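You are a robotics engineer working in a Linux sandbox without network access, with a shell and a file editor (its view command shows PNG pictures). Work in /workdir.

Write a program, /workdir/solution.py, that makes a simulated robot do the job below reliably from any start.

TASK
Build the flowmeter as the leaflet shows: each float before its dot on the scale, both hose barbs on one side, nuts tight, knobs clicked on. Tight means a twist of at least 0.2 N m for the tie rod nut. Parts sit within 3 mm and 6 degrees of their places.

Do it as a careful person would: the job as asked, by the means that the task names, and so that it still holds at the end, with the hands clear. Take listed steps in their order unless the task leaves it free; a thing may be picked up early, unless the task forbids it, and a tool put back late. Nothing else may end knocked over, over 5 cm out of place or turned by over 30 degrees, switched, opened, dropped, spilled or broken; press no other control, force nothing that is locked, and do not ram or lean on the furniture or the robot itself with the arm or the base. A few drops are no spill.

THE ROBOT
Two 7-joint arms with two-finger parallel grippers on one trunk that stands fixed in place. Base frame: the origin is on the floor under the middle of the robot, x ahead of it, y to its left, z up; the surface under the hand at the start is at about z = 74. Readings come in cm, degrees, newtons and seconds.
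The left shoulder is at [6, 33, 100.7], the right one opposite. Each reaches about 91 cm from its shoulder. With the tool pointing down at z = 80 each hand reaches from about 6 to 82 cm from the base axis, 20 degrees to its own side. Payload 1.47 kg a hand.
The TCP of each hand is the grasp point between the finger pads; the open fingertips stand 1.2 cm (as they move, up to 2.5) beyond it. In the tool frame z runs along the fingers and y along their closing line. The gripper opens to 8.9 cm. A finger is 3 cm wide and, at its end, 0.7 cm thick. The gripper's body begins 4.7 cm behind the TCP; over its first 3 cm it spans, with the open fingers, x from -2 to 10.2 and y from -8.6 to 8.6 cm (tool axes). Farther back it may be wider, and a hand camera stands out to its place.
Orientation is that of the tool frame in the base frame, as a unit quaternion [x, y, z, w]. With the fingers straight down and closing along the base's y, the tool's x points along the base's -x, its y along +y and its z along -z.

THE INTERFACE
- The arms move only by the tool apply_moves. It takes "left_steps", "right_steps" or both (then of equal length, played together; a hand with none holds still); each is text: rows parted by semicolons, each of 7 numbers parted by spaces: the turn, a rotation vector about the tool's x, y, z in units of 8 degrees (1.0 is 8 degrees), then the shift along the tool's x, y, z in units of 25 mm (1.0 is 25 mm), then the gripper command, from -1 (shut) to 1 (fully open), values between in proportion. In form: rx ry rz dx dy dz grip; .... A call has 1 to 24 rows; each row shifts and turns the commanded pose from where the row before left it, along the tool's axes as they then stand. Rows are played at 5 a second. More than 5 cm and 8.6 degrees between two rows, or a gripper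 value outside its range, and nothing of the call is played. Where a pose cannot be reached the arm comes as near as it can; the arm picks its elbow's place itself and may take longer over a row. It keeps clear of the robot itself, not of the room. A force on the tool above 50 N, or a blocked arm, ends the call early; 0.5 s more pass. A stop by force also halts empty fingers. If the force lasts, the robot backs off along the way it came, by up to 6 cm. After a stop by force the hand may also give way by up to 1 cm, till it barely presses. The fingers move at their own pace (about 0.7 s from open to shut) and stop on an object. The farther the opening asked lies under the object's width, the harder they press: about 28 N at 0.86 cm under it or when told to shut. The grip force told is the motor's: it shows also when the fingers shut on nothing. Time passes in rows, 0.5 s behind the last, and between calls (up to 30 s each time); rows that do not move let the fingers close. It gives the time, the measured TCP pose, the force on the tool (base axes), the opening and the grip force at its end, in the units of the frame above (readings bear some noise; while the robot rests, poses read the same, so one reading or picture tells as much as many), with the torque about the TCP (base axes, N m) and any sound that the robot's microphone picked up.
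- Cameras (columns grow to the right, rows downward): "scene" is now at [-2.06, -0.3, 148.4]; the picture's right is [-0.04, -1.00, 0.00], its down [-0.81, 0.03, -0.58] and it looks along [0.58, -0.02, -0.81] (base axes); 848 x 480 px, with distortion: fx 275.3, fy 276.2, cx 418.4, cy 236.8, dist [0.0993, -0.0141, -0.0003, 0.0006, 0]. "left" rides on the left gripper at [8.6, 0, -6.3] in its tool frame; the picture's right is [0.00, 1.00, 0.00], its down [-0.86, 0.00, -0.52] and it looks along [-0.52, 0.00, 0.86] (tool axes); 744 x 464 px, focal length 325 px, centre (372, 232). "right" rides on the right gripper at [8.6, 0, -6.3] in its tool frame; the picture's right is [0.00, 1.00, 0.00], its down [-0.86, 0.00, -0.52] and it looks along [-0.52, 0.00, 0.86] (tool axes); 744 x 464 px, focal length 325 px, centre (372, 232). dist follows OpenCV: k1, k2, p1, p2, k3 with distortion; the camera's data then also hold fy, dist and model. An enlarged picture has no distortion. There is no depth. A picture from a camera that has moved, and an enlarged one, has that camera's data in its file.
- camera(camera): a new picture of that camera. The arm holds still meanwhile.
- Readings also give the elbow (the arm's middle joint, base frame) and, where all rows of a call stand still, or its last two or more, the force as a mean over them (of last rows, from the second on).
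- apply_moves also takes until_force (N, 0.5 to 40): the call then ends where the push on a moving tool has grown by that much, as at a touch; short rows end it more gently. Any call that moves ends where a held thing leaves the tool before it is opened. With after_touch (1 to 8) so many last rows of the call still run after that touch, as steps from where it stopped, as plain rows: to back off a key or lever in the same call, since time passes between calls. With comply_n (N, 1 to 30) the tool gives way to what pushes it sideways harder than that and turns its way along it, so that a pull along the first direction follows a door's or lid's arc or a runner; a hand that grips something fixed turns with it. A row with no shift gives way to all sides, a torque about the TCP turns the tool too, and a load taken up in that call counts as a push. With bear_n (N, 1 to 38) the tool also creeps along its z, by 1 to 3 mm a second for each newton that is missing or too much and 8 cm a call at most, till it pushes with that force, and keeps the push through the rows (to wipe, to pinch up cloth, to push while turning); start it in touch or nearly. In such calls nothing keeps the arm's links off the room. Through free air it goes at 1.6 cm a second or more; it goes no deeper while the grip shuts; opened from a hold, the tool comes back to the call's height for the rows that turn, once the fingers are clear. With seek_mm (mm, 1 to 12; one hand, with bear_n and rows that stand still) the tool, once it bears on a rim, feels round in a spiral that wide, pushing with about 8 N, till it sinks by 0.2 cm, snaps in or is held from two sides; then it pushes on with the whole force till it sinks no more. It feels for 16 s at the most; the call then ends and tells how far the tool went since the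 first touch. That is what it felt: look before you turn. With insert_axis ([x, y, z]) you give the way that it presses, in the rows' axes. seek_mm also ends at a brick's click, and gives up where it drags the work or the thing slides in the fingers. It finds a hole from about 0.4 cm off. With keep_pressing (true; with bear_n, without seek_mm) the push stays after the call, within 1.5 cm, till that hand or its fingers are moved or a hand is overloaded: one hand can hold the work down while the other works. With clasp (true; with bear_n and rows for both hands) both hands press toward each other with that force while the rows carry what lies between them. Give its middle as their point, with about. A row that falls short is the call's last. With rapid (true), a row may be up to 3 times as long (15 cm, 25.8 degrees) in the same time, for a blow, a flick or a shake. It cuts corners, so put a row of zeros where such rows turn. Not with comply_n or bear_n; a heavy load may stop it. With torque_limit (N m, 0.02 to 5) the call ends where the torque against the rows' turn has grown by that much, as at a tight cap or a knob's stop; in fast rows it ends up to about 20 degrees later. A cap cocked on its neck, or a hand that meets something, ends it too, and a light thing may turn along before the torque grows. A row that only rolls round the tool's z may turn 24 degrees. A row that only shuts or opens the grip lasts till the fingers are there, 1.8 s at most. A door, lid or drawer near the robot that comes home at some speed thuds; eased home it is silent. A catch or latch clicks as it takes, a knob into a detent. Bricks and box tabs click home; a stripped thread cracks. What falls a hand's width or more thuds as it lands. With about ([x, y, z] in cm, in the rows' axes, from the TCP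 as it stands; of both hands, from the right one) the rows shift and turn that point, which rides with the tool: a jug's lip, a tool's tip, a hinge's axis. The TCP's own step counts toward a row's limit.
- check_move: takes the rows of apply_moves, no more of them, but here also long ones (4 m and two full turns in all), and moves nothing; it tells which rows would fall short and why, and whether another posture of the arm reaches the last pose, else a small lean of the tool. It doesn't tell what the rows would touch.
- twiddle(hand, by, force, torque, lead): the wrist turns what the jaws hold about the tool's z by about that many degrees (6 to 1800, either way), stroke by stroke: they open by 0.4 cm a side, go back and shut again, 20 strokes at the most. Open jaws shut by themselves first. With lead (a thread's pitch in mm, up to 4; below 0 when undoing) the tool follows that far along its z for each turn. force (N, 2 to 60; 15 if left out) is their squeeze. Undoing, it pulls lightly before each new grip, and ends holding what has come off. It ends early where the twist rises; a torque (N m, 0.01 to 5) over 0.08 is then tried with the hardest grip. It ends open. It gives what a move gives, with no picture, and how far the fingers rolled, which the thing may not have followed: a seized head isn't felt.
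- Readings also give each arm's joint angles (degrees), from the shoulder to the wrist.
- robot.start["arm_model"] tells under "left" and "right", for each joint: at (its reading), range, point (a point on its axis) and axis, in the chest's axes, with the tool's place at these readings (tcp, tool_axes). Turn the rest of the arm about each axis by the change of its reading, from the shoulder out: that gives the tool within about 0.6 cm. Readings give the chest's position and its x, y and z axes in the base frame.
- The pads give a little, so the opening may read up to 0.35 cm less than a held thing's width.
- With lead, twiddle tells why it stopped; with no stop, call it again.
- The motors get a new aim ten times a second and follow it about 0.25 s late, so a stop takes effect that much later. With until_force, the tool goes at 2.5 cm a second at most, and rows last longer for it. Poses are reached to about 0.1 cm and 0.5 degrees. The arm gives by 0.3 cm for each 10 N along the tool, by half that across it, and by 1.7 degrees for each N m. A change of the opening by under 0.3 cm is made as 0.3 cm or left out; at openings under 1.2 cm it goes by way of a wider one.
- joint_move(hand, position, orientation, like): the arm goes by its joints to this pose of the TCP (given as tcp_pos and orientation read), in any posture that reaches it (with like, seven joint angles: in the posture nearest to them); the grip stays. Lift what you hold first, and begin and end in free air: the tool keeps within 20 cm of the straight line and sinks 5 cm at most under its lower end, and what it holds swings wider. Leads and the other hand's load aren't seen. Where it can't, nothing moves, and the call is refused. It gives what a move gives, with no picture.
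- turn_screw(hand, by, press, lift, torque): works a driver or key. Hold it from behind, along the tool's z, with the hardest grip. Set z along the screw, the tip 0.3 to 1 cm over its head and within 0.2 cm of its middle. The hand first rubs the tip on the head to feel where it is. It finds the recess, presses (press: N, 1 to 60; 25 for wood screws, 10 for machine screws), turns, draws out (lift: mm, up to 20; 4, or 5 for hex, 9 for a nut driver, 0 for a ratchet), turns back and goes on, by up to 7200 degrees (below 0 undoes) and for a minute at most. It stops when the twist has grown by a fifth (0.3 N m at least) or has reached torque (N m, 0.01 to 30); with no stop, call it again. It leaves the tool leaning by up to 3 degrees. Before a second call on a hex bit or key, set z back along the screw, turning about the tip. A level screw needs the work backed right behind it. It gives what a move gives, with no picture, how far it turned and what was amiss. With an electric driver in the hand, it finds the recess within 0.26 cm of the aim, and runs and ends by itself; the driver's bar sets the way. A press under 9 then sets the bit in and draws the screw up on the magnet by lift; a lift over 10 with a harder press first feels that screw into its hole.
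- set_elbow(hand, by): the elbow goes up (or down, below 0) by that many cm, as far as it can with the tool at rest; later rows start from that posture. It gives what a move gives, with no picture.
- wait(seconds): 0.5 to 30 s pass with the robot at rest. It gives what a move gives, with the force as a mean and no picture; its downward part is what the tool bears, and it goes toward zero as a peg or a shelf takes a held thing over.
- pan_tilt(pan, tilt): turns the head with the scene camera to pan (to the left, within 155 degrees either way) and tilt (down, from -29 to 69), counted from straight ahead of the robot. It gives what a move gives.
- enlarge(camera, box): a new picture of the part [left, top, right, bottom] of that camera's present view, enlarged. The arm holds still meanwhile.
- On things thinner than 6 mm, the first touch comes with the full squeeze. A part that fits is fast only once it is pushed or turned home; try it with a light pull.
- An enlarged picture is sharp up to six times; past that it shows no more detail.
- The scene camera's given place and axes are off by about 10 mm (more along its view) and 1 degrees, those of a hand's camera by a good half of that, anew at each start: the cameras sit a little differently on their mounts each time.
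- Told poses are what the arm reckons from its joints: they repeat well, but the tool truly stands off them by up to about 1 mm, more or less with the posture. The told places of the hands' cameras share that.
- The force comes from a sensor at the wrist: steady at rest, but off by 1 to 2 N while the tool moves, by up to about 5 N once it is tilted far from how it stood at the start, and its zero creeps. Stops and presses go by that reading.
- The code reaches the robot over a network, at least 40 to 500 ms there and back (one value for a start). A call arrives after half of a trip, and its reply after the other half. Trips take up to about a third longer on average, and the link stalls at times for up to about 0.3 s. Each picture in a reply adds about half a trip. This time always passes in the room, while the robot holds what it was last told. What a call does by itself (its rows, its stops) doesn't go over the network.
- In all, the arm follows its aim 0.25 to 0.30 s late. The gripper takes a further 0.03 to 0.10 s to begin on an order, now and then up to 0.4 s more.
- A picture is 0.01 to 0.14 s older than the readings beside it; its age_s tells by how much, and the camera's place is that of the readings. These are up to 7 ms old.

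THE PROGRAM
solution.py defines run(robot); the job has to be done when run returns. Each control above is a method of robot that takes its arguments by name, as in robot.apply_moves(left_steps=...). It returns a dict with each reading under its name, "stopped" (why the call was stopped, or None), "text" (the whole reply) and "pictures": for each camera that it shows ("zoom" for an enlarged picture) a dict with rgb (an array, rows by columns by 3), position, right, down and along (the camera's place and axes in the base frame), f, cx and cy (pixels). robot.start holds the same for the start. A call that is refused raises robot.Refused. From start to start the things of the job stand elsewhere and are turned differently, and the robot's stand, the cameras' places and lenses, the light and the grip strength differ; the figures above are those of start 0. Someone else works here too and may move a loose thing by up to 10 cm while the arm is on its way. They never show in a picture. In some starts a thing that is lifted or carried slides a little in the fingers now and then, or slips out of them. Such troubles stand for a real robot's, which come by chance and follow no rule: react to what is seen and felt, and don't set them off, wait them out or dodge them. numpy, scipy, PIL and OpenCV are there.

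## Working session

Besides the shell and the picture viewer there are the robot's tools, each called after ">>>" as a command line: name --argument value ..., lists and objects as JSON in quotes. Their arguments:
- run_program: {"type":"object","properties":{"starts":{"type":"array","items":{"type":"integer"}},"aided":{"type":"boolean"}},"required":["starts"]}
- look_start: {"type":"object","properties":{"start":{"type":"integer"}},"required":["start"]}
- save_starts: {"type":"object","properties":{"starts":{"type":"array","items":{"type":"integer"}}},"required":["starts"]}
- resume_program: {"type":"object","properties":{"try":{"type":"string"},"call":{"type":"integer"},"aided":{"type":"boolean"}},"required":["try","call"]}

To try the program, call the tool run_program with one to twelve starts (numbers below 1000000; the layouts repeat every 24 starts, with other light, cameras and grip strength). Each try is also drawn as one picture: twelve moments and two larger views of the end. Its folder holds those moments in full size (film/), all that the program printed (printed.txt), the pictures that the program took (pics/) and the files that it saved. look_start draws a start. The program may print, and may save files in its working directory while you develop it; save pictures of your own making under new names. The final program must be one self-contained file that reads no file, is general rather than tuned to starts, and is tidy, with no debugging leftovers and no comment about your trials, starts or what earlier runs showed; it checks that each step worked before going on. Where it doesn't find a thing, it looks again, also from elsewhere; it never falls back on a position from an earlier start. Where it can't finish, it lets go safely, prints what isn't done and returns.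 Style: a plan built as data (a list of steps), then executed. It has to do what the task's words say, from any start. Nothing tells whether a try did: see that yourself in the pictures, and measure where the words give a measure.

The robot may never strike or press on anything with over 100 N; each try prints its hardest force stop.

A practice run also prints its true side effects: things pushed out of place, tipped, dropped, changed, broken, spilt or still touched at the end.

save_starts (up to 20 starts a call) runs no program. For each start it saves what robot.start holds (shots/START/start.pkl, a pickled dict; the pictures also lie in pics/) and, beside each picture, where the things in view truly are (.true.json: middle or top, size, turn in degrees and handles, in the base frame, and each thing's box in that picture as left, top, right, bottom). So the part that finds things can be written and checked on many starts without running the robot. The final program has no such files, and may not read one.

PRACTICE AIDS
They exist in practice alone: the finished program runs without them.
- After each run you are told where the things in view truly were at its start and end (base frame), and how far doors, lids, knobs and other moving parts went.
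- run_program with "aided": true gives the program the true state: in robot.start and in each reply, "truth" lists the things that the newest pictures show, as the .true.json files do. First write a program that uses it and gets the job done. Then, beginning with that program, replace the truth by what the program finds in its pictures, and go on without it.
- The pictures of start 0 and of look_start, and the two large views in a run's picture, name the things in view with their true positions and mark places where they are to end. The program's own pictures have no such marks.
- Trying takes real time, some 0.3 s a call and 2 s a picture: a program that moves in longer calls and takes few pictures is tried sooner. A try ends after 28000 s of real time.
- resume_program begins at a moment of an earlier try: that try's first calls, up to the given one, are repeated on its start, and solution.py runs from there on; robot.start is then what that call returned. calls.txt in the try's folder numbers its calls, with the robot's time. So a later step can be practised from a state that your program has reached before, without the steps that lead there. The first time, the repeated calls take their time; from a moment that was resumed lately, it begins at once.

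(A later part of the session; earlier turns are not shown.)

```bash
cd /workdir; cat src/01* src/02* src/03*
```

```text
"""Builds the flowmeter of the leaflet. Lengths are in cm, angles in degrees, forces in N."""
import copy
from contextlib import suppress
from dataclasses import dataclass, replace
from functools import cached_property, lru_cache, partial

import cv2
import numpy as np
from scipy.ndimage import binary_fill_holes, gaussian_filter1d
from scipy.sparse.csgraph import dijkstra
from scipy.spatial import ConvexHull, cKDTree
from scipy.spatial.transform import Rotation


class Setback(Exception):
    """Something did not go as meant. The step may be tried again."""


# ---------------------------------------------------------------- frames and solids

X, Y, Z = np.eye(3)


def unit(v):
    v = np.asarray(v, float)
    return v / np.maximum(np.linalg.norm(v, axis=-1, keepdims=True), 1e-12)


def wrap(angle):
    return (angle + 180.0) % 360.0 - 180.0


def grid(*axes):
    """All combinations of the given values, one in each row."""
    return np.stack(np.meshgrid(*axes, indexing="ij"), -1).reshape(-1, len(axes)).astype(float)


def spaced(low, high, step):
    return np.linspace(low, high, int(np.ceil(abs(high - low) / step)) + 1)


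def frame(position=(0, 0, 0), rotation=None):
    pose = np.eye(4)
    pose[:3, 3] = position
    if rotation is not None:
        pose[:3, :3] = rotation
    return pose


def shift(x=0.0, y=0.0, z=0.0):
    return frame((x, y, z))


def turn(axis, angle=1.0):
    """The turn by the rotation vector axis * angle."""
    return frame(rotation=cv2.Rodrigues(np.radians(np.asarray(axis, float) * angle))[0])


def nudge(twist):
    """A motion from its three shifts and three turns."""
    return shift(*twist[:3]) @ turn(twist[3:])


def nudges(twists):
    motions = np.tile(np.eye(4), (len(twists), 1, 1))
    motions[:, :3, :3] = Rotation.from_rotvec(twists[:, 3:], degrees=True).as_matrix()
    motions[:, :3, 3] = twists[:, :3]
    return motions


def flats(points, headings):
    return nudges(np.column_stack([points, np.outer(headings, Z)]))


def flat(x, y, z, heading=0.0):
    return shift(x, y, z) @ turn(Z, heading)


def inverse(pose):
    return np.linalg.inv(pose)


def carry(pose, points):
    """The points as moved by one pose, or by each of many."""
    offset = pose[:3, 3] if pose.ndim == 2 else pose[:, None, :3, 3]
    return np.asarray(points, float) @ np.swapaxes(pose[..., :3, :3], -1, -2) + offset


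def heading_of(vector):
    return np.degrees(np.arctan2(vector[..., 1], vector[..., 0]))


def angle_between(a, b):
    return np.degrees(np.arccos(np.clip(unit(a) @ unit(b), -1, 1)))


def rotation_vector(pose):
    return Rotation.from_matrix(pose[..., :3, :3]).as_rotvec(degrees=True)


def apart(a, b):
    """The distance and the angle between two poses."""
    return np.linalg.norm(a[:3, 3] - b[:3, 3]), np.linalg.norm(rotation_vector(inverse(a) @ b))


def between(a, b, share):
    return frame(a[:3, 3] + share * (b[:3, 3] - a[:3, 3]), (a @ turn(rotation_vector(inverse(a) @ b), share))[:3, :3])


def segment(a, b, step):
    """Points along a straight edge, with their directions."""
    a, b = np.asarray(a, float), np.asarray(b, float)
    count = max(2, int(np.linalg.norm(b - a) / step + 0.37))
    along = (np.arange(count)[:, None] + 0.5) / count
    return a + along * (b - a), np.tile(unit(b - a), (count, 1))


def circle(radius, height, step):
    count = max(12, int(2 * np.pi * radius / step + 0.37))
    angle = np.arange(count) * 2 * np.pi / count
    cos, sin = np.cos(angle), np.sin(angle)
    return (np.column_stack([radius * cos, radius * sin, np.full(count, height)]),
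            np.column_stack([-sin, cos, np.zeros(count)]))


class Box:
    """A solid. Unless it is edged its edges are not looked for; if it is clear it hides nothing."""

    def __init__(self, xs, ys, zs, pose=np.eye(4), edged=True, clear=False):
        self.low, self.high = np.sort([xs, ys, zs], axis=1).T.astype(float)
        self.pose, self.edged, self.clear = pose, edged, clear

    def distance(self, points):
        out = np.maximum(self.low - points, points - self.high)
        return np.linalg.norm(np.maximum(out, 0), axis=-1) + np.minimum(out.max(-1), 0)

    def edges(self, eye, step):
        corners = grid(*zip(self.low, self.high))
        return [segment(corners[a], corners[a | bit], step) for a in range(8) for bit in (1, 2, 4) if not a & bit]

    def surface(self, step):
        points = grid(*(spaced(low, high, step) for low, high in zip(self.low, self.high)))
        return points[self.distance(points) > -1e-6]


class Lathe:
    """A solid turned about z. Its profile lists (radius, height) anticlockwise."""

    def __init__(self, profile, pose=np.eye(4), edged=True, clear=False):
        self.profile = np.array(profile, float)
        self.pose, self.edged, self.clear = pose, edged, clear
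        self.sides = [(a, b) for a, b in zip(self.profile, np.roll(self.profile, -1, 0)) if a[0] or b[0]]
        radius, height = self.profile.T
        self.low = np.array([-radius.max(), -radius.max(), height.min()])
        self.high = np.array([radius.max(), radius.max(), height.max()])

    def distance(self, points):
        radius, height = np.hypot(points[..., 0], points[..., 1]), points[..., 2]
        nearest, inside = np.full(radius.shape, np.inf), np.zeros(radius.shape, bool)
        for a, b in self.sides:
            (dr, dh), r, h = b - a, radius - a[0], height - a[1]
            along = np.clip((r * dr + h * dh) / (dr * dr + dh * dh), 0, 1)
            nearest = np.minimum(nearest, (r - along * dr) ** 2 + (h - along * dh) ** 2)
            if dh:
                inside ^= ((a[1] > height) != (b[1] > height)) & (r < h * dr / dh)
        return np.sqrt(nearest) * np.where(inside, -1, 1)

    def edges(self, eye, step):
        found = [circle(radius, height, step) for radius, height in self.profile if radius]
        bearing, away = np.arctan2(eye[1], eye[0]), np.hypot(eye[0], eye[1])
        for a, b in self.sides:
            dr, dh = b - a
            if dh > 0 and abs(cos := (a[0] + dr / dh * (eye[2] - a[1])) / (away + 1e-9)) < 1:
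                for angle in (bearing - np.arccos(cos), bearing + np.arccos(cos)):
                    out = np.array([np.cos(angle), np.sin(angle), 0])
                    found.append(segment(a[0] * out + a[1] * Z, b[0] * out + b[1] * Z, step))
        return found

    def surface(self, step):
        return np.vstack([circle(*(a + share * (b - a)), step)[0] for a, b in self.sides
                          for share in spaced(0, 1, step / np.linalg.norm(b - a))[1:]])


def cylinder(radius, bottom, top, pose=np.eye(4), **options):
    return Lathe([(0, bottom), (radius, bottom), (radius, top), (0, top)], pose, **options)


class Ring:
    """A round edge on a surface."""

    def __init__(self, radius, pose):
        self.radius, self.pose = radius, pose

    def edges(self, eye, step):
        return [circle(self.radius, 0.0, step)]


class Line:
    """Straight edges on a surface, from point to point."""

    def __init__(self, *points, pose=np.eye(4)):
        self.points, self.pose = points, pose

    def edges(self, eye, step):
        return [segment(a, b, step) for a, b in zip(self.points, self.points[1:])]


def oblong(xs, ys, pose):
    return Line(*[(xs[i], ys[j], 0) for i, j in ((0, 0), (1, 0), (1, 1), (0, 1), (0, 0))], pose=pose)


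class Shape:
    """Solids, and marks on them that show as further edges."""

    def __init__(self, solids, marks=()):
        self.solids, self.marks = list(solids), list(marks)
        self.opaque = [solid for solid in self.solids if not solid.clear]
        self.corners = np.vstack([carry(s.pose, grid(*zip(s.low, s.high))) for s in self.solids])
        self.low, self.high = self.corners.min(0), self.corners.max(0)
        self.middle, self.radius = (self.low + self.high) / 2, np.linalg.norm(self.high - self.low) / 2

    def joined(self, others):
        """This shape together with others, given as (shape, pose in this one's frame)."""
        def moved(piece, pose):
            piece = copy.copy(piece)
            piece.pose = pose @ piece.pose
            return piece

        return Shape(self.solids + [moved(solid, pose) for shape, pose in others for solid in shape.solids],
                     self.marks + [moved(mark, pose) for shape, pose in others for mark in shape.marks])

    @cached_property
    def hulls(self):
        """For each solid, points that span it."""
        return [carry(s.pose, s.surface(30.0 if isinstance(s, Box) else 0.6)) for s in self.solids]

    @cached_property
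    def cloud(self):
        """Points all over the surface."""
        return np.vstack([carry(s.pose, s.surface(max(0.6, self.radius / 25))) for s in self.solids])

    def distance(self, points, solids=None):
        return np.min([s.distance((points - s.pose[:3, 3]) @ s.pose[:3, :3]) for s in solids or self.solids], axis=0)

    def edges(self, eye, step):
        """Points on all edges and outlines as seen from eye, their directions, and which lie on marks."""
        points, directions, marked = [], [], []
        for piece in [solid for solid in self.solids if solid.edged] + self.marks:
            for p, d in piece.edges(carry(inverse(piece.pose), eye), step):
                points.append(carry(piece.pose, p))
                directions.append(d @ piece.pose[:3, :3].T)
                marked.append(np.full(len(p), piece in self.marks))
        return np.vstack(points), np.vstack(directions), np.concatenate(marked)

    def hides(self, points, eye, first=0.03):
        """Whether the shape stands between each point and the eye."""
        hidden = np.zeros(len(points), bool)
        rays, length = unit(eye - points), np.linalg.norm(eye - points, axis=1)
        nearest = np.einsum("ij,ij->i", self.middle - points, rays)
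        miss = np.linalg.norm(points + np.maximum(nearest, 0)[:, None] * rays - self.middle, axis=1)
        gone, end = np.maximum(first, nearest - self.radius), np.minimum(length, nearest + self.radius)
        live = np.flatnonzero(miss < self.radius)
        for count in range(40):
            if not len(live) or not self.opaque:
                break
            gap = self.distance(points[live] + gone[live, None] * rays[live], self.opaque)
            hidden[live] = gap < -0.003
            gone[live] += np.maximum(gap, 0.02 + 0.015 * count)
            live = live[~hidden[live] & (gone[live] < end[live])]
        return hidden


# ---------------------------------------------------------------- the things of the job, and the gripper

TABLE = 74.0
TAN, GREY, DARK, WHITE, GREEN, BLUE, RED, GOLD = (1 << k for k in range(8))
NEUTRAL = GREY | DARK | WHITE
COLUMNS, RODS, SLOT = (-3.8, 0.0, 3.8), (-8.0, 8.0), 2.7
FLOOR, DECK, SHOULDER, ROD_TOP = 2.2, 3.6, 13.3, 16.5


@dataclass(eq=False)
class Kind:
    """A sort of thing. Its frame lies at the middle of its bottom; x points to a barb, y to the back."""
    name: str
    shape: Shape
    colour: int = 0           # of a small round part
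    patches: tuple = ()       # (points, colours) by which a large thing is searched
    tell: tuple = ()          # (points, colours) that tell which way round it stands
    headings: tuple = (0,)    # turns about z that leave its outline much the same
    holds: tuple = ()         # (kind, pose) of what stands in it at first
    width: float = 0.0        # between the fingers
    opening: float = 0.0      # the opening with which it is approached
    release: float = 0.0      # the opening that lets it go, and approaches it where room is short
    zone: tuple = (0.0, 0.0)  # the heights between which it is held
    offsets: tuple = (0.0,)   # the places along x where it may be held
    round: bool = True

    @property
    def beacon(self):
        """The colour by which a fallen round part is searched, and the height on its axis at which that shows."""
        return (self.colour, self.shape.middle[2]) if self.colour else (BLUE, self.shape.high[2] - 0.3)


@dataclass(eq=False)
class Thing:
    kind: Kind
    pose: np.ndarray
    on: "Thing" = None    # what it stands in or on, if not the table
    seat: "Seat" = None   # where it has been built in
    lost: bool = False    # it has not turned out to be where it was seen
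    fallen: bool = False  # it has been measured as it lies, from two sides

    @property
    def middle(self):
        return carry(self.pose, self.kind.shape.middle)


@dataclass(eq=False)
class Seat:
    """A place for a part. Heights count from the table."""
    kind: Kind
    place: tuple         # where the part ends up, in the base's frame
    mouth: float         # the height at which it meets what takes it
    level: float         # the fingers stay above this height...
    rim: float = np.inf  # ...within this distance of the part's axis
    into: Kind = None    # the part that takes it, if not the base
    drop: float = 0.0    # how far above its end it is let go
    lean: float = 70.0   # how far the hand may lean
    firm: bool = True    # whether it is lowered until it bears on something
    push: float = 8.0    # the force at which the lowering ends


def around(half_length, half_width, sides=slice(None)):
    """Points on the table in front of a footprint, at its ends and behind it."""
    along, across = spaced(-half_length, half_length, 2.5), spaced(-half_width, half_width, 2.5)
    rows = [grid(along, [-half_width - 1.2], [0]), grid([-half_length - 1.5, half_length + 1.5], across, [0]),
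            grid(along, [half_width + 1.2], [0])]
    return np.vstack(rows[sides])


def turned(name, profile, colour, **options):
    return Kind(name, Shape([Lathe(profile)]), colour, **options)


def plate(name, clear):
    return Kind(name, Shape([Box((-5.5, 5.5), (-0.2, 0.2), (0, 10.6), clear=clear)]), width=0.4, opening=2.0,
                release=1.0, zone=(8.7, 10.6), offsets=(-2.7, -2.3, -1.9, -1.5, -1.1, 1.1, 1.5, 1.9, 2.3, 2.7),
                round=False)


ALONG_X = turn(Y, 90)
BASE = Kind("base", Shape(
    [Box((-10.48, 10.48), (-4.97, 4.97), (0, 1.15)), Box((-9.5, 9.5), (-3.4, 3.4), (1.15, DECK))]
    + [Lathe([(0, DECK), (0.89, DECK), (0.89, SHOULDER), (0.4, SHOULDER), (0.4, 16.25), (0.3, ROD_TOP), (0, ROD_TOP)],
             shift(x)) for x in RODS]
    + [cylinder(0.4, 9.5, 11.5, shift(z=2.4) @ ALONG_X, edged=False, clear=True)],
    [Ring(radius, shift(x, 0, DECK - depth)) for x in COLUMNS for radius, depth in ((1.56, 0), (1.41, 0.16))]
    + [oblong((-5.6, 5.6), (y - 0.385, y + 0.385), shift(z=DECK)) for y in (-SLOT, SLOT)]),
    patches=((grid(spaced(-9, 9, 3), (-2.6, 0, 2.6), [DECK]), NEUTRAL),
             (grid(spaced(-9.7, 9.7, 4), (-4.3, 4.3), [1.15]), GREY | DARK),
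             (grid(RODS, [0], (6, 9, 12)), DARK), (around(10.5, 5.5), TAN)),
    tell=(grid((10.2, 10.6, 11.0), [0], (2.4, 2.55)), GOLD), headings=(0, 180))
BLOCK = Kind("valve block", Shape(
    [Box((-9.48, 9.48), (-1.59, 1.59), (0, 2.4))]
    + [Lathe([(0, 2.4), (0.8, 2.4), (0.8, 2.82), (0.295, 2.82), (0.295, 3.68), (0.19, 3.8), (0, 3.8)], shift(x))
< truncated lines 367-439 >
... at = shift(0, side * half, tip)
        solids += [Box((-x, x), (side * inner, side * outer), zs, at, edged=False) for x, inner, outer, zs in (
            (1.57, 0, 0.7, (-4.1, 0)), (0.85, 0.7, 1.35, (-4.1, -0.9)), (1.35, 0.2, 2.4, (-5.3, -3.9)),
            (1.35, 0.2, min(5.2 - 0.05 * opening, 8.6 - half), (-8.5 - tip, -5.1)))]
        marks += [Line(*[(x, side * y, z) for x, y, z in line], pose=at) for line in (
            ((1.574, 0.7, -0.5), (1.574, 0.7, -3.6)), ((1.454, 0.25, -0.143), (1.454, 0.6, -0.143)),
            ((1.457, 0, -0.7), (1.457, 0, -3.4)), ((-1.457, 0, -0.7), (-1.457, 0, -3.4)),
            ((1, 0, -0.17), (-1, 0, -0.17)))]
    return Shape(solids, marks)




# ---------------------------------------------------------------- pictures, and shapes fitted to them

def disc(width):
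    return cv2.getStructuringElement(cv2.MORPH_ELLIPSE, (2 * round(width / 2) + 1,) * 2)


class Picture:
    """The pixels of a picture and the maps made from them. white is the table's tint in that camera, if known."""

    def __init__(self, data, white=None):
        self.rgb = np.ascontiguousarray(data["rgb"], dtype=np.uint8)
        self.f, self.centre = float(data["f"]), np.array([data["cx"], data["cy"]], float)
        self.size = np.array(self.rgb.shape[1::-1])
        self.tone = cv2.GaussianBlur(np.log(self.rgb.astype(np.float32) + 20), (0, 0), 0.8)
        red, green, blue = cv2.split(np.log(cv2.GaussianBlur(self.rgb.astype(np.float32), (0, 0), 0.8) + 8))
        self.tint = cv2.merge([red - green, green - blue, (red + green + blue) / 3])
        self.table = self.table_tint(white)
        self.maps = {}

    def table_tint(self, known):
        """The table's redness, yellowness and brightness. It is the warmest of the common pale colours."""
        tints = cv2.blur(self.tint, (5, 5))[::4, ::4].reshape(-1, 3)
        if known is None:
            bright = tints[tints[:, 2] > 4.2]
            options = grid(spaced(-0.06, 0.3, 0.01), spaced(0, 0.34, 0.01))
            shares = np.array([(np.abs(bright[:, :2] - option) < 0.02).all(1).mean() for option in options])
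            best = options[np.argmax(np.minimum(shares, 0.05) ** 2 * np.exp(6 * options.sum(1)))]
            known = np.median(bright[(np.abs(bright[:, :2] - best) < 0.04).all(1)], axis=0)
        alike = (np.abs(tints - known) < (0.05, 0.06, 0.6)).all(1)
        return np.median(tints[alike], axis=0) if alike.mean() > 0.12 else known

    @cached_property
    def colours(self):
        return self.classify(1.0)

    def classify(self, gain):
        """The colour of each pixel, as one of the flags TAN to GOLD. A gain over 1 makes up for pale tints."""
        redder, yellower, brighter = cv2.split(((self.tint - self.table) * (gain, gain, 1)).astype(np.float32))
        rules = ((GREEN, (redder < -0.28) & (yellower > -0.2)), (BLUE, yellower < -0.45), (RED, redder > 0.55),
                 (GOLD, yellower > 0.25), (DARK, brighter < -0.85),
                 (TAN, (np.abs(redder) < 0.06) & (np.abs(yellower - 0.02) < 0.1) & (brighter < 0.3)),
                 (WHITE, brighter > 0.22))
        return np.select([rule for _, rule in rules], [colour for colour, _ in rules], GREY).astype(np.uint8)

    def edge_maps(self, slack):
        """For eight directions: how well an edge within slack pixels runs that way."""
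        if slack not in self.maps:
            dx, dy = (cv2.Sobel(self.tone, cv2.CV_32F, *order, scale=1 / 8) for order in ((1, 0), (0, 1)))
            xx, yy, xy = (cv2.GaussianBlur((a * b).sum(2), (0, 0), 1.0) for a, b in ((dx, dx), (dy, dy), (dx, dy)))
            maps = []
            for angle in np.arange(8) * np.pi / 4:
                energy = np.maximum((xx - yy) * np.cos(angle) + 2 * xy * np.sin(angle) - 0.5 * (xx + yy), 0)
                strength = cv2.dilate(energy / (energy + 0.03 ** 2), disc(2 * slack))
                maps.append(cv2.GaussianBlur(strength, (0, 0), 0.6 * slack + 0.3))
            self.maps[slack] = (maps - 0.5 * np.mean(maps, axis=0)).astype(np.float16)
        return self.maps[slack]


class Camera:
    """A pinhole camera: its pose, focal length, centre and size."""

    def __init__(self, pose, f, centre, size):
        self.pose, self.f, self.centre, self.size = pose, f, centre, size
        self.eye = pose[:3, 3]

    def depth(self, points):
        return (points - self.eye) @ self.pose[:3, 2]

    def project(self, points):
        seen = (points - self.eye) @ self.pose[:3, :3]
        return self.centre + self.f * seen[..., :2] / np.maximum(seen[..., 2:], 0.5)

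    def at_height(self, pixels, height):
        across = (np.asarray(pixels, float) - self.centre) / self.f
        rays = np.concatenate([across, np.ones_like(across[..., :1])], -1) @ self.pose[:3, :3].T
        return self.eye + rays * (height - self.eye[2]) / np.minimum(rays[..., 2:], -1e-3)

    def inside(self, pixels, margin=0.0):
        return np.all((pixels >= margin) & (pixels <= self.size - 1 - margin), axis=-1)

    def scale(self, point):
        """Pixels to the cm at that point."""
        return self.f / np.maximum(self.depth(point), 1.0)

    def silhouette(self, placed, margin=0):
        """The pixels that these (shape, pose) pairs cover."""
        mask = np.zeros(self.size[::-1], np.uint8)
        for shape, pose in placed:
            for hull in shape.hulls:
                points = carry(pose, hull)
                if self.depth(points).min() > 0.6:
                    cv2.fillConvexPoly(mask, cv2.convexHull(np.round(self.project(points)).astype(np.int32)), 1)
        return cv2.dilate(mask, np.ones((2 * margin + 1,) * 2, np.uint8)) > 0

    def lookup(self, image, points):
        """The image's value at each point, zero outside it."""
        pixels = np.round(self.project(points)).astype(int)
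        inside = self.inside(pixels) & (self.depth(points) > 1)
        return image[pixels[..., 1] * inside, pixels[..., 0] * inside] * inside


class View(Camera):
    """A picture, where its camera stood, and the (shape, pose) pairs that may be in the way."""

    def __init__(self, picture, pose, screens=()):
        super().__init__(pose, picture.f, picture.centre, picture.size)
        self.picture, self.screens = picture, list(screens)

    def behind(self, screens):
        return View(self.picture, self.pose, self.screens + list(screens))

    @cached_property
    def colours(self):
        """The picture's colours, zero where a screen is."""
        return self.picture.colours * ~self.silhouette(self.screens, 4)

    def screened(self, points):
        hidden = np.zeros(len(points), bool)
        for shape, pose in self.screens:
            back, live = inverse(pose), np.flatnonzero(~hidden)
            hidden[live] = shape.hides(carry(back, points[live]), carry(back, self.eye))
        return hidden

    def outline(self, shape, pose, spacing=5.0, margin=2.0):
        """The edge points that should show (in the shape's frame), their pixels and the edges' normals."""
        eye = carry(inverse(pose), self.eye)
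        step = max(spacing / self.scale(carry(pose, shape.middle)), shape.radius / 100)
        points, directions, marked = shape.edges(eye, step)
        placed = carry(pose, points)
        pixels = self.project(placed)
        along = self.project(placed + 0.01 * directions @ pose[:3, :3].T) - pixels
        keep = np.flatnonzero(self.inside(pixels, margin) & (self.depth(placed) > 2)
                              & (np.linalg.norm(along, axis=1) > 0.002 * self.scale(placed)))
        keep = keep[~shape.hides(points[keep], eye, np.where(marked[keep], 0.45, 0.03))]
        keep = keep[~self.screened(placed[keep])]
        return points[keep], pixels[keep], unit(along[keep, ::-1] * (1, -1))

    def nearest_edges(self, pixels, normals, reach):
        """How far along each normal the likeliest edge lies, and how clear it is (0 to 1)."""
        if not len(pixels):
            return np.zeros(0), np.zeros(0)
        offsets = np.arange(-np.ceil(reach) - 2, np.ceil(reach) + 2.1, 0.5)
        beside = normals[:, None, None, ::-1] * (1, -1) * np.arange(-2, 3)[:, None]
        places = pixels[:, None, None] + normals[:, None, None] * offsets[:, None, None] + beside
        profile = cv2.remap(self.picture.tone, places.reshape(len(pixels), -1, 2).astype(np.float32), None,
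                            cv2.INTER_LINEAR, borderMode=cv2.BORDER_REPLICATE).reshape(len(pixels), -1, 5, 3).mean(2)
        slope = np.linalg.norm(profile[:, 2:] - profile[:, :-2], axis=2)
        before, here, after, offsets = slope[:, :-2], slope[:, 1:-1], slope[:, 2:], offsets[2:-2]
        clear = np.where((here >= before) & (here > after), np.clip((here - 0.012) / (here + 0.04), 0, 1), 0)
        best = np.argmax(clear * np.sqrt(here) * np.exp(-2 * (offsets / reach) ** 2), axis=1)
        pick = np.arange(len(pixels)), best
        bend = np.minimum(before[pick] - 2 * here[pick] + after[pick], -1e-9)
        return offsets[best] + np.clip(0.25 * (before[pick] - after[pick]) / bend, -0.5, 0.5), clear[pick]

    def support(self, shape, pose):
        """How many points of the shape's edges the picture shows in place, and how many were tested."""
        _, pixels, normals = self.outline(shape, pose)
        slack = 0.6 + 0.04 * self.scale(carry(pose, shape.middle))
        offset, clear = self.nearest_edges(pixels, normals, 2 * slack)
        return (np.minimum(2.5 * clear, 1) * np.exp(-0.5 * (offset / slack) ** 4)).sum(), len(pixels)


def align(scene, spread, reaches, start=None):
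    """Fits numbers to pictures. scene(numbers) lists (view, shape, pose); spread is their doubt about zero."""
    spread = np.asarray(spread, float)
    numbers = np.zeros(len(spread)) if start is None else np.array(start, float)
    for reach in reaches:
        matches = []
        for view, shape, pose in scene(numbers):
            points, pixels, normals = view.outline(shape, pose)
            offset, clear = view.nearest_edges(pixels, normals, reach)
            matches.append((points, normals, (pixels * normals).sum(1) + offset, clear))

        def misfit(numbers):
            return np.concatenate([(view.project(carry(pose, points)) * normals).sum(1) - found for
                                   (view, _, pose), (points, normals, found, _) in zip(scene(numbers), matches)])

        error, clear = misfit(numbers), np.concatenate([match[3] for match in matches])
        slopes = np.column_stack([(misfit(numbers + 1e-3 * step) - error) / 1e-3 for step in np.eye(len(spread))])
        change = np.zeros(len(spread))
        for width in np.linspace(0.6, 0.25, 6) * reach:
            weighted = slopes.T * clear / (1 + ((error + slopes @ change) / width) ** 2) ** 2 / 4
            change = -np.linalg.solve(weighted @ slopes + np.diag(spread ** -2),
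                                      weighted @ error + numbers / spread ** 2)
        numbers += change
    return numbers


def edge_scores(view, shape, pose, motions, slack):
    """How well the shape's edges meet the picture's after each of many small motions in its frame."""
    points, _, normals = view.outline(shape, pose, spacing=max(4, 1.5 * slack), margin=-20)
    if len(points) < 8:
        return np.zeros(len(motions))
    thin = len(points) // 250 + 1
    way = np.round(np.arctan2(normals[::thin, 1], normals[::thin, 0]) * 8 / np.pi).astype(int) % 8
    maps, scores = view.picture.edge_maps(slack), []
    for some in np.array_split(pose @ motions, len(motions) // 2000 + 1):
        moved = np.round(view.project(carry(some, points[::thin]))).astype(int)
        inside = view.inside(moved)
        scores.append((maps[way, moved[..., 1] * inside, moved[..., 0] * inside] * inside).sum(1, dtype=float))
    return np.concatenate(scores) * thin


@dataclass
class Fit:
    pose: np.ndarray
    support: float  # the share of the tested edge points that were found in place
    tested: int

    @property
    def merit(self):
        """The support, weighted so that of two good fits the one that explains more edges wins."""
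        return self.support * (self.tested / 200) ** 0.2


def judge(views, shape, pose):
    found, tested = np.sum([view.support(shape, pose) for view in views], axis=0)
    return Fit(pose, found / (tested + 3), int(tested))


def prefer(first, second, margin):
    """The first of two fits, unless the second is better by that margin."""
    return second if second.support > first.support + margin else first


def fit(views, shape, guess, doubt, play=(0,) * 6, pivot=None, tries=3):
    """The pose near the guess that the views show.

    doubt and play hold three shifts and three turns in the pivot's frame: the first are searched through, the second
    only adjusted at the end.
    """
    doubt, spread = np.asarray(doubt, float), np.maximum(doubt, play)
    free = np.flatnonzero(spread)
    inner = shift(*shape.middle) if pivot is None else inverse(guess) @ pivot
    lever = np.radians(0.7 * np.linalg.norm(shape.corners - inner[:3, 3], axis=1).max())
    pixels = max(view.scale(carry(guess, shape.middle)) for view in views) * np.repeat([1, lever], 3)
    slack = next(s for s in (2, 3, 4, 6, 9, 13, 20, 30, 50, 200) if np.prod(doubt * pixels // (1.5 * s) * 2 + 1) < 9000)
    twists = grid(*(np.linspace(-d, d, 2 * n + 1) * (n > 0) for d, n in
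                    zip(doubt, (doubt * pixels // (1.5 * slack)).astype(int))))
    scores = sum(edge_scores(view, shape, guess, inner @ nudges(twists) @ inverse(inner), slack) for view in views)
    scores *= 1 - 0.1 * ((twists[:, free] / spread[free]) ** 2).mean(1)
    reaches = [reach for reach in (22, 14, 9, 6, 4) if reach <= 2 * slack] + [3, 2.5, 2]

    def posed(numbers):
        return guess @ inner @ nudge(np.bincount(free, numbers, 6)) @ inverse(inner)

    fits, enough = [], 0.8 * scores.max()
    while not fits or len(fits) < tries and scores.max() > max(enough, 0):
        start = twists[np.argmax(scores)]
        scores[(np.abs(twists - start) * pixels).max(1) < 3.2 * slack] = -1
        numbers = align(lambda n: [(view, shape, posed(n)) for view in views], spread[free], reaches, start[free])
        fits.append(judge(views, shape, posed(numbers)))
    return max(fits, key=lambda found: found.support)


def calibrate(shots):
    """Where a hand's camera sits in the tool frame, from (picture, opening) pairs that show the fingers."""
    picture, opening = shots[0]
    rough = fit([View(picture, MOUNT)], fingers(opening), np.eye(4), (1.2, 1.2, 1.5, 0, 0, 0), pivot=MOUNT)
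    start = np.append((inverse(rough.pose @ MOUNT) @ MOUNT)[:3, 3], np.zeros(3))
    numbers = align(lambda n: [(View(picture, MOUNT @ nudge(n)), fingers(opening), np.eye(4))
                               for picture, opening in shots], (0.7, 0.7, 1, 1, 1, 1), (9, 6, 4, 3, 3, 2, 2), start)
    mount = MOUNT @ nudge(numbers)
    return mount, judge([View(shots[-1][0], mount)], fingers(shots[-1][1]), np.eye(4)).support
```

```bash
cd /workdir; sed -n 85,177p src/02*
```

```text
    + [cylinder(0.4, 9.5, 11.5, shift(z=2.4) @ ALONG_X, edged=False, clear=True)],
    [Ring(radius, shift(x, 0, DECK - depth)) for x in COLUMNS for radius, depth in ((1.56, 0), (1.41, 0.16))]
    + [oblong((-5.6, 5.6), (y - 0.385, y + 0.385), shift(z=DECK)) for y in (-SLOT, SLOT)]),
    patches=((grid(spaced(-9, 9, 3), (-2.6, 0, 2.6), [DECK]), NEUTRAL),
             (grid(spaced(-9.7, 9.7, 4), (-4.3, 4.3), [1.15]), GREY | DARK),
             (grid(RODS, [0], (6, 9, 12)), DARK), (around(10.5, 5.5), TAN)),
    tell=(grid((10.2, 10.6, 11.0), [0], (2.4, 2.55)), GOLD), headings=(0, 180))
BLOCK = Kind("valve block", Shape(
    [Box((-9.48, 9.48), (-1.59, 1.59), (0, 2.4))]
    + [Lathe([(0, 2.4), (0.8, 2.4), (0.8, 2.82), (0.295, 2.82), (0.295, 3.68), (0.19, 3.8), (0, 3.8)], shift(x))
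       for x in COLUMNS]
    + [cylinder(0.4, 9.5, 11.5, shift(z=1.2) @ ALONG_X, edged=False, clear=True)],
    [Ring(0.445, shift(x, 0, 2.4)) for x in RODS]),
    patches=((grid(spaced(-8.7, 8.7, 2), (-1, 1), [2.4]), NEUTRAL | GOLD), (grid(COLUMNS, (-0.5, 0.5), [2.8]), GOLD),
             (around(10, 2.2), TAN)),
    tell=(grid((10.2, 10.6, 11.0), [0], (1.2, 1.35)), GOLD), headings=(0, 180),
    width=3.2, opening=4.4, release=4.0, zone=(0.4, 2.4), offsets=(0.0, -2.0, 2.0), round=False)
DOTS = grid(COLUMNS, [-0.2], [9.55])
PLATES = SCALE, GUARD = plate("scale plate", False), plate("tube guard", True)
TUBE = Kind("flow tube", Shape(
    [cylinder(0.99, 0, 8.9), cylinder(1.0, 8.9, 10.5, edged=False, clear=True)],
    [Ring(1.0, shift(z=height)) for height in (2.0, 2.52, 10.0, 10.39)]),
    tell=(grid((-0.3, 0.3), (-0.3, 0.3), [2.26]), WHITE), width=2.0, opening=4.0, release=2.8, zone=(8.0, 10.5))
ROD = Kind("tie rod", Shape([cylinder(0.89, DECK, SHOULDER), cylinder(0.4, SHOULDER, ROD_TOP)]),
           width=1.79, opening=4.2, release=4.2, zone=(10.6, SHOULDER))
CUP = turned("seal cup", [(0.4, 0), (1.376, 0), (1.376, 2.3), (1.18, 2.3), (1.035, 2.16), (1.035, 0.4), (0.4, 0.4)],
             GREEN, width=1.9, opening=4.2, release=3.3, zone=(0.2, 2.3))
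FLOATS = [turned(f"{name} float", [(0, 0), (0.38, 0), (0.6, 0.39), (0.6, 2.12), (0.5, 2.22), (0, 2.22)],
                 colour, width=1.2, opening=2.6, release=1.8, zone=(0.45, 2.1))
          for name, colour in (("blue", BLUE), ("red", RED), ("gold", GOLD))]
STOP = turned("float stop", [(0, 0), (0.52, 0), (0.68, 0.12), (0.68, 0.7), (1, 0.7), (1, 1.6), (0.8, 1.8), (0, 1.8)],
              WHITE, width=2.0, opening=3.6, release=2.8, zone=(0.7, 1.6))
NUT = turned("nut", [(0.53, 0), (0.76, 0), (0.82, 0.39), (1.27, 0.39), (1.27, 1.39), (0.476, 1.39), (0.42, 0.1)],
             GOLD, width=2.55, opening=4.1, release=3.4, zone=(0.39, 1.39))
KNOB = turned("knob", [(0.4, 0), (0.973, 0), (0.973, 1.53), (0.853, 1.69), (0, 1.69), (0, 1.1), (0.4, 1.1)],
              DARK, width=2.0, opening=3.6, release=2.8, zone=(0.2, 1.53))
SMALL = [CUP, *FLOATS, STOP, NUT, KNOB]

PEGS = [shift(x, 6.5, 1.5) for x in (-6.5, 0, 6.5)]
RACK = Kind("rack", Shape(
    [Box((-9.5, 9.5), (-9.5, 9.5), (0, 1.5))] + [cylinder(0.65, 0, 2.4, peg, edged=False, clear=True) for peg in PEGS],
    [Ring(0.63, shift(x, y, 1.5)) for x in (-6.5, 0, 6.5) for y in (-7.0, -0.5)]),
    patches=((grid(spaced(-8.5, 8.5, 3), spaced(-8.5, 8.5, 3), [1.5]), GREY | DARK), (around(9.5, 9.5), TAN)),
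    headings=(0, 90, 180, 270), holds=tuple((TUBE, peg) for peg in PEGS))
STAND = Kind("stand", Shape(
    [Box((-6, 6), (-4, 4), (0, 0.6))]
    + [Box((-6, 6), (side * inner, side * outer), (0.6, 2.4)) for side in (-1, 1)
       for inner, outer in ((1.6, 2.54), (3.08, 4))]),
    patches=((grid(spaced(-5, 5, 2.5), (-3.5, -1.5, 0.5), [2]), GREY | DARK),
             (grid((-4.8, -2, 2, 4.8), [2.6], (7.5, 9, 10.5)), WHITE | GREY), (around(6, 4), TAN)),
    tell=(np.vstack([DOTS + (x, 2.8, 0.6) for x in (-0.3, 0, 0.3)]), BLUE | RED | GOLD),
    holds=((GUARD, shift(0, -2.8, 0.6)), (SCALE, shift(0, 2.8, 0.6))))
BOARD = turn(X, 60)
LEAFLET = Kind("leaflet", Shape(
    [Box((-21.2, 21.2), (0, 30.4), (-0.3, 0), BOARD), Box((-21.2, 21.2), (15, 19.5), (0, 25), edged=False, clear=True),
     Box((-21.2, 21.2), (7, 15), (0, 11), edged=False, clear=True)],
    [oblong((5.6, 19.5), (1.3, 7.85), BOARD)]),
    patches=((carry(BOARD, grid((-20.4, -10, 0, 10, 20.4), (0.6, 9, 18.5, 27.5), [0])), WHITE),
             (carry(BOARD, grid(spaced(6.5, 18.5, 3), (2, 7), [0])), GREY | DARK),
             (grid(spaced(-20, 20, 4), [-1.5], [0]), TAN), (grid((-23.5, 23.5), (1, 4, 7), [0]), TAN)))
LARGE = [LEAFLET, RACK, BASE, STAND, BLOCK]
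STOCK = {BASE: 1, LEAFLET: 1, CUP: 3, TUBE: 3, STOP: 3, GUARD: 1, SCALE: 1, BLOCK: 1, NUT: 2, KNOB: 3,
         **{kind: 1 for kind in FLOATS}}

FULL_OPENING = 8.87
BODY = Shape([Box((-2.7, 2.7), (-5.2, 5.2), (-9, -4.7)), Box((-3.7, 3.7), (-5.3, 5.3), (-18, -9)),
              cylinder(4.6, -30, -18), Box((-5.5, -3), (-1.7, 1.7), (-12, -8.3)),
              Box((3, 8.5), (-1, 1), (-12.3, -8)), Box((7.5, 11.1), (-1.4, 1.4), (-9.8, -6.3))])
FINGERS_DOWN = turn(Y, 180)
MOUNT = frame((8.6, 0, -6.3), np.column_stack([Y, unit((-0.856, 0, -0.517)), unit((-0.517, 0, 0.856))]))


def fingertip(opening):
    """How far the fingertips stand beyond the TCP."""
    return np.sqrt(5.41 ** 2 - (opening / 2 - 0.92) ** 2) - 2.89


@lru_cache(maxsize=64)
def fingers(opening):
    """The fingers and their links, marked where the hand's own camera sees sharp edges."""
    tip, half, solids, marks = fingertip(opening), opening / 2, [], []
    for side in (-1, 1):
        at = shift(0, side * half, tip)
        solids += [Box((-x, x), (side * inner, side * outer), zs, at, edged=False) for x, inner, outer, zs in (
            (1.57, 0, 0.7, (-4.1, 0)), (0.85, 0.7, 1.35, (-4.1, -0.9)), (1.35, 0.2, 2.4, (-5.3, -3.9)),
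            (1.35, 0.2, min(5.2 - 0.05 * opening, 8.6 - half), (-8.5 - tip, -5.1)))]
        marks += [Line(*[(x, side * y, z) for x, y, z in line], pose=at) for line in (
            ((1.574, 0.7, -0.5), (1.574, 0.7, -3.6)), ((1.454, 0.25, -0.143), (1.454, 0.6, -0.143)),
            ((1.457, 0, -0.7), (1.457, 0, -3.4)), ((-1.457, 0, -0.7), (-1.457, 0, -3.4)),
            ((1, 0, -0.17), (-1, 0, -0.17)))]
    return Shape(solids, marks)
```

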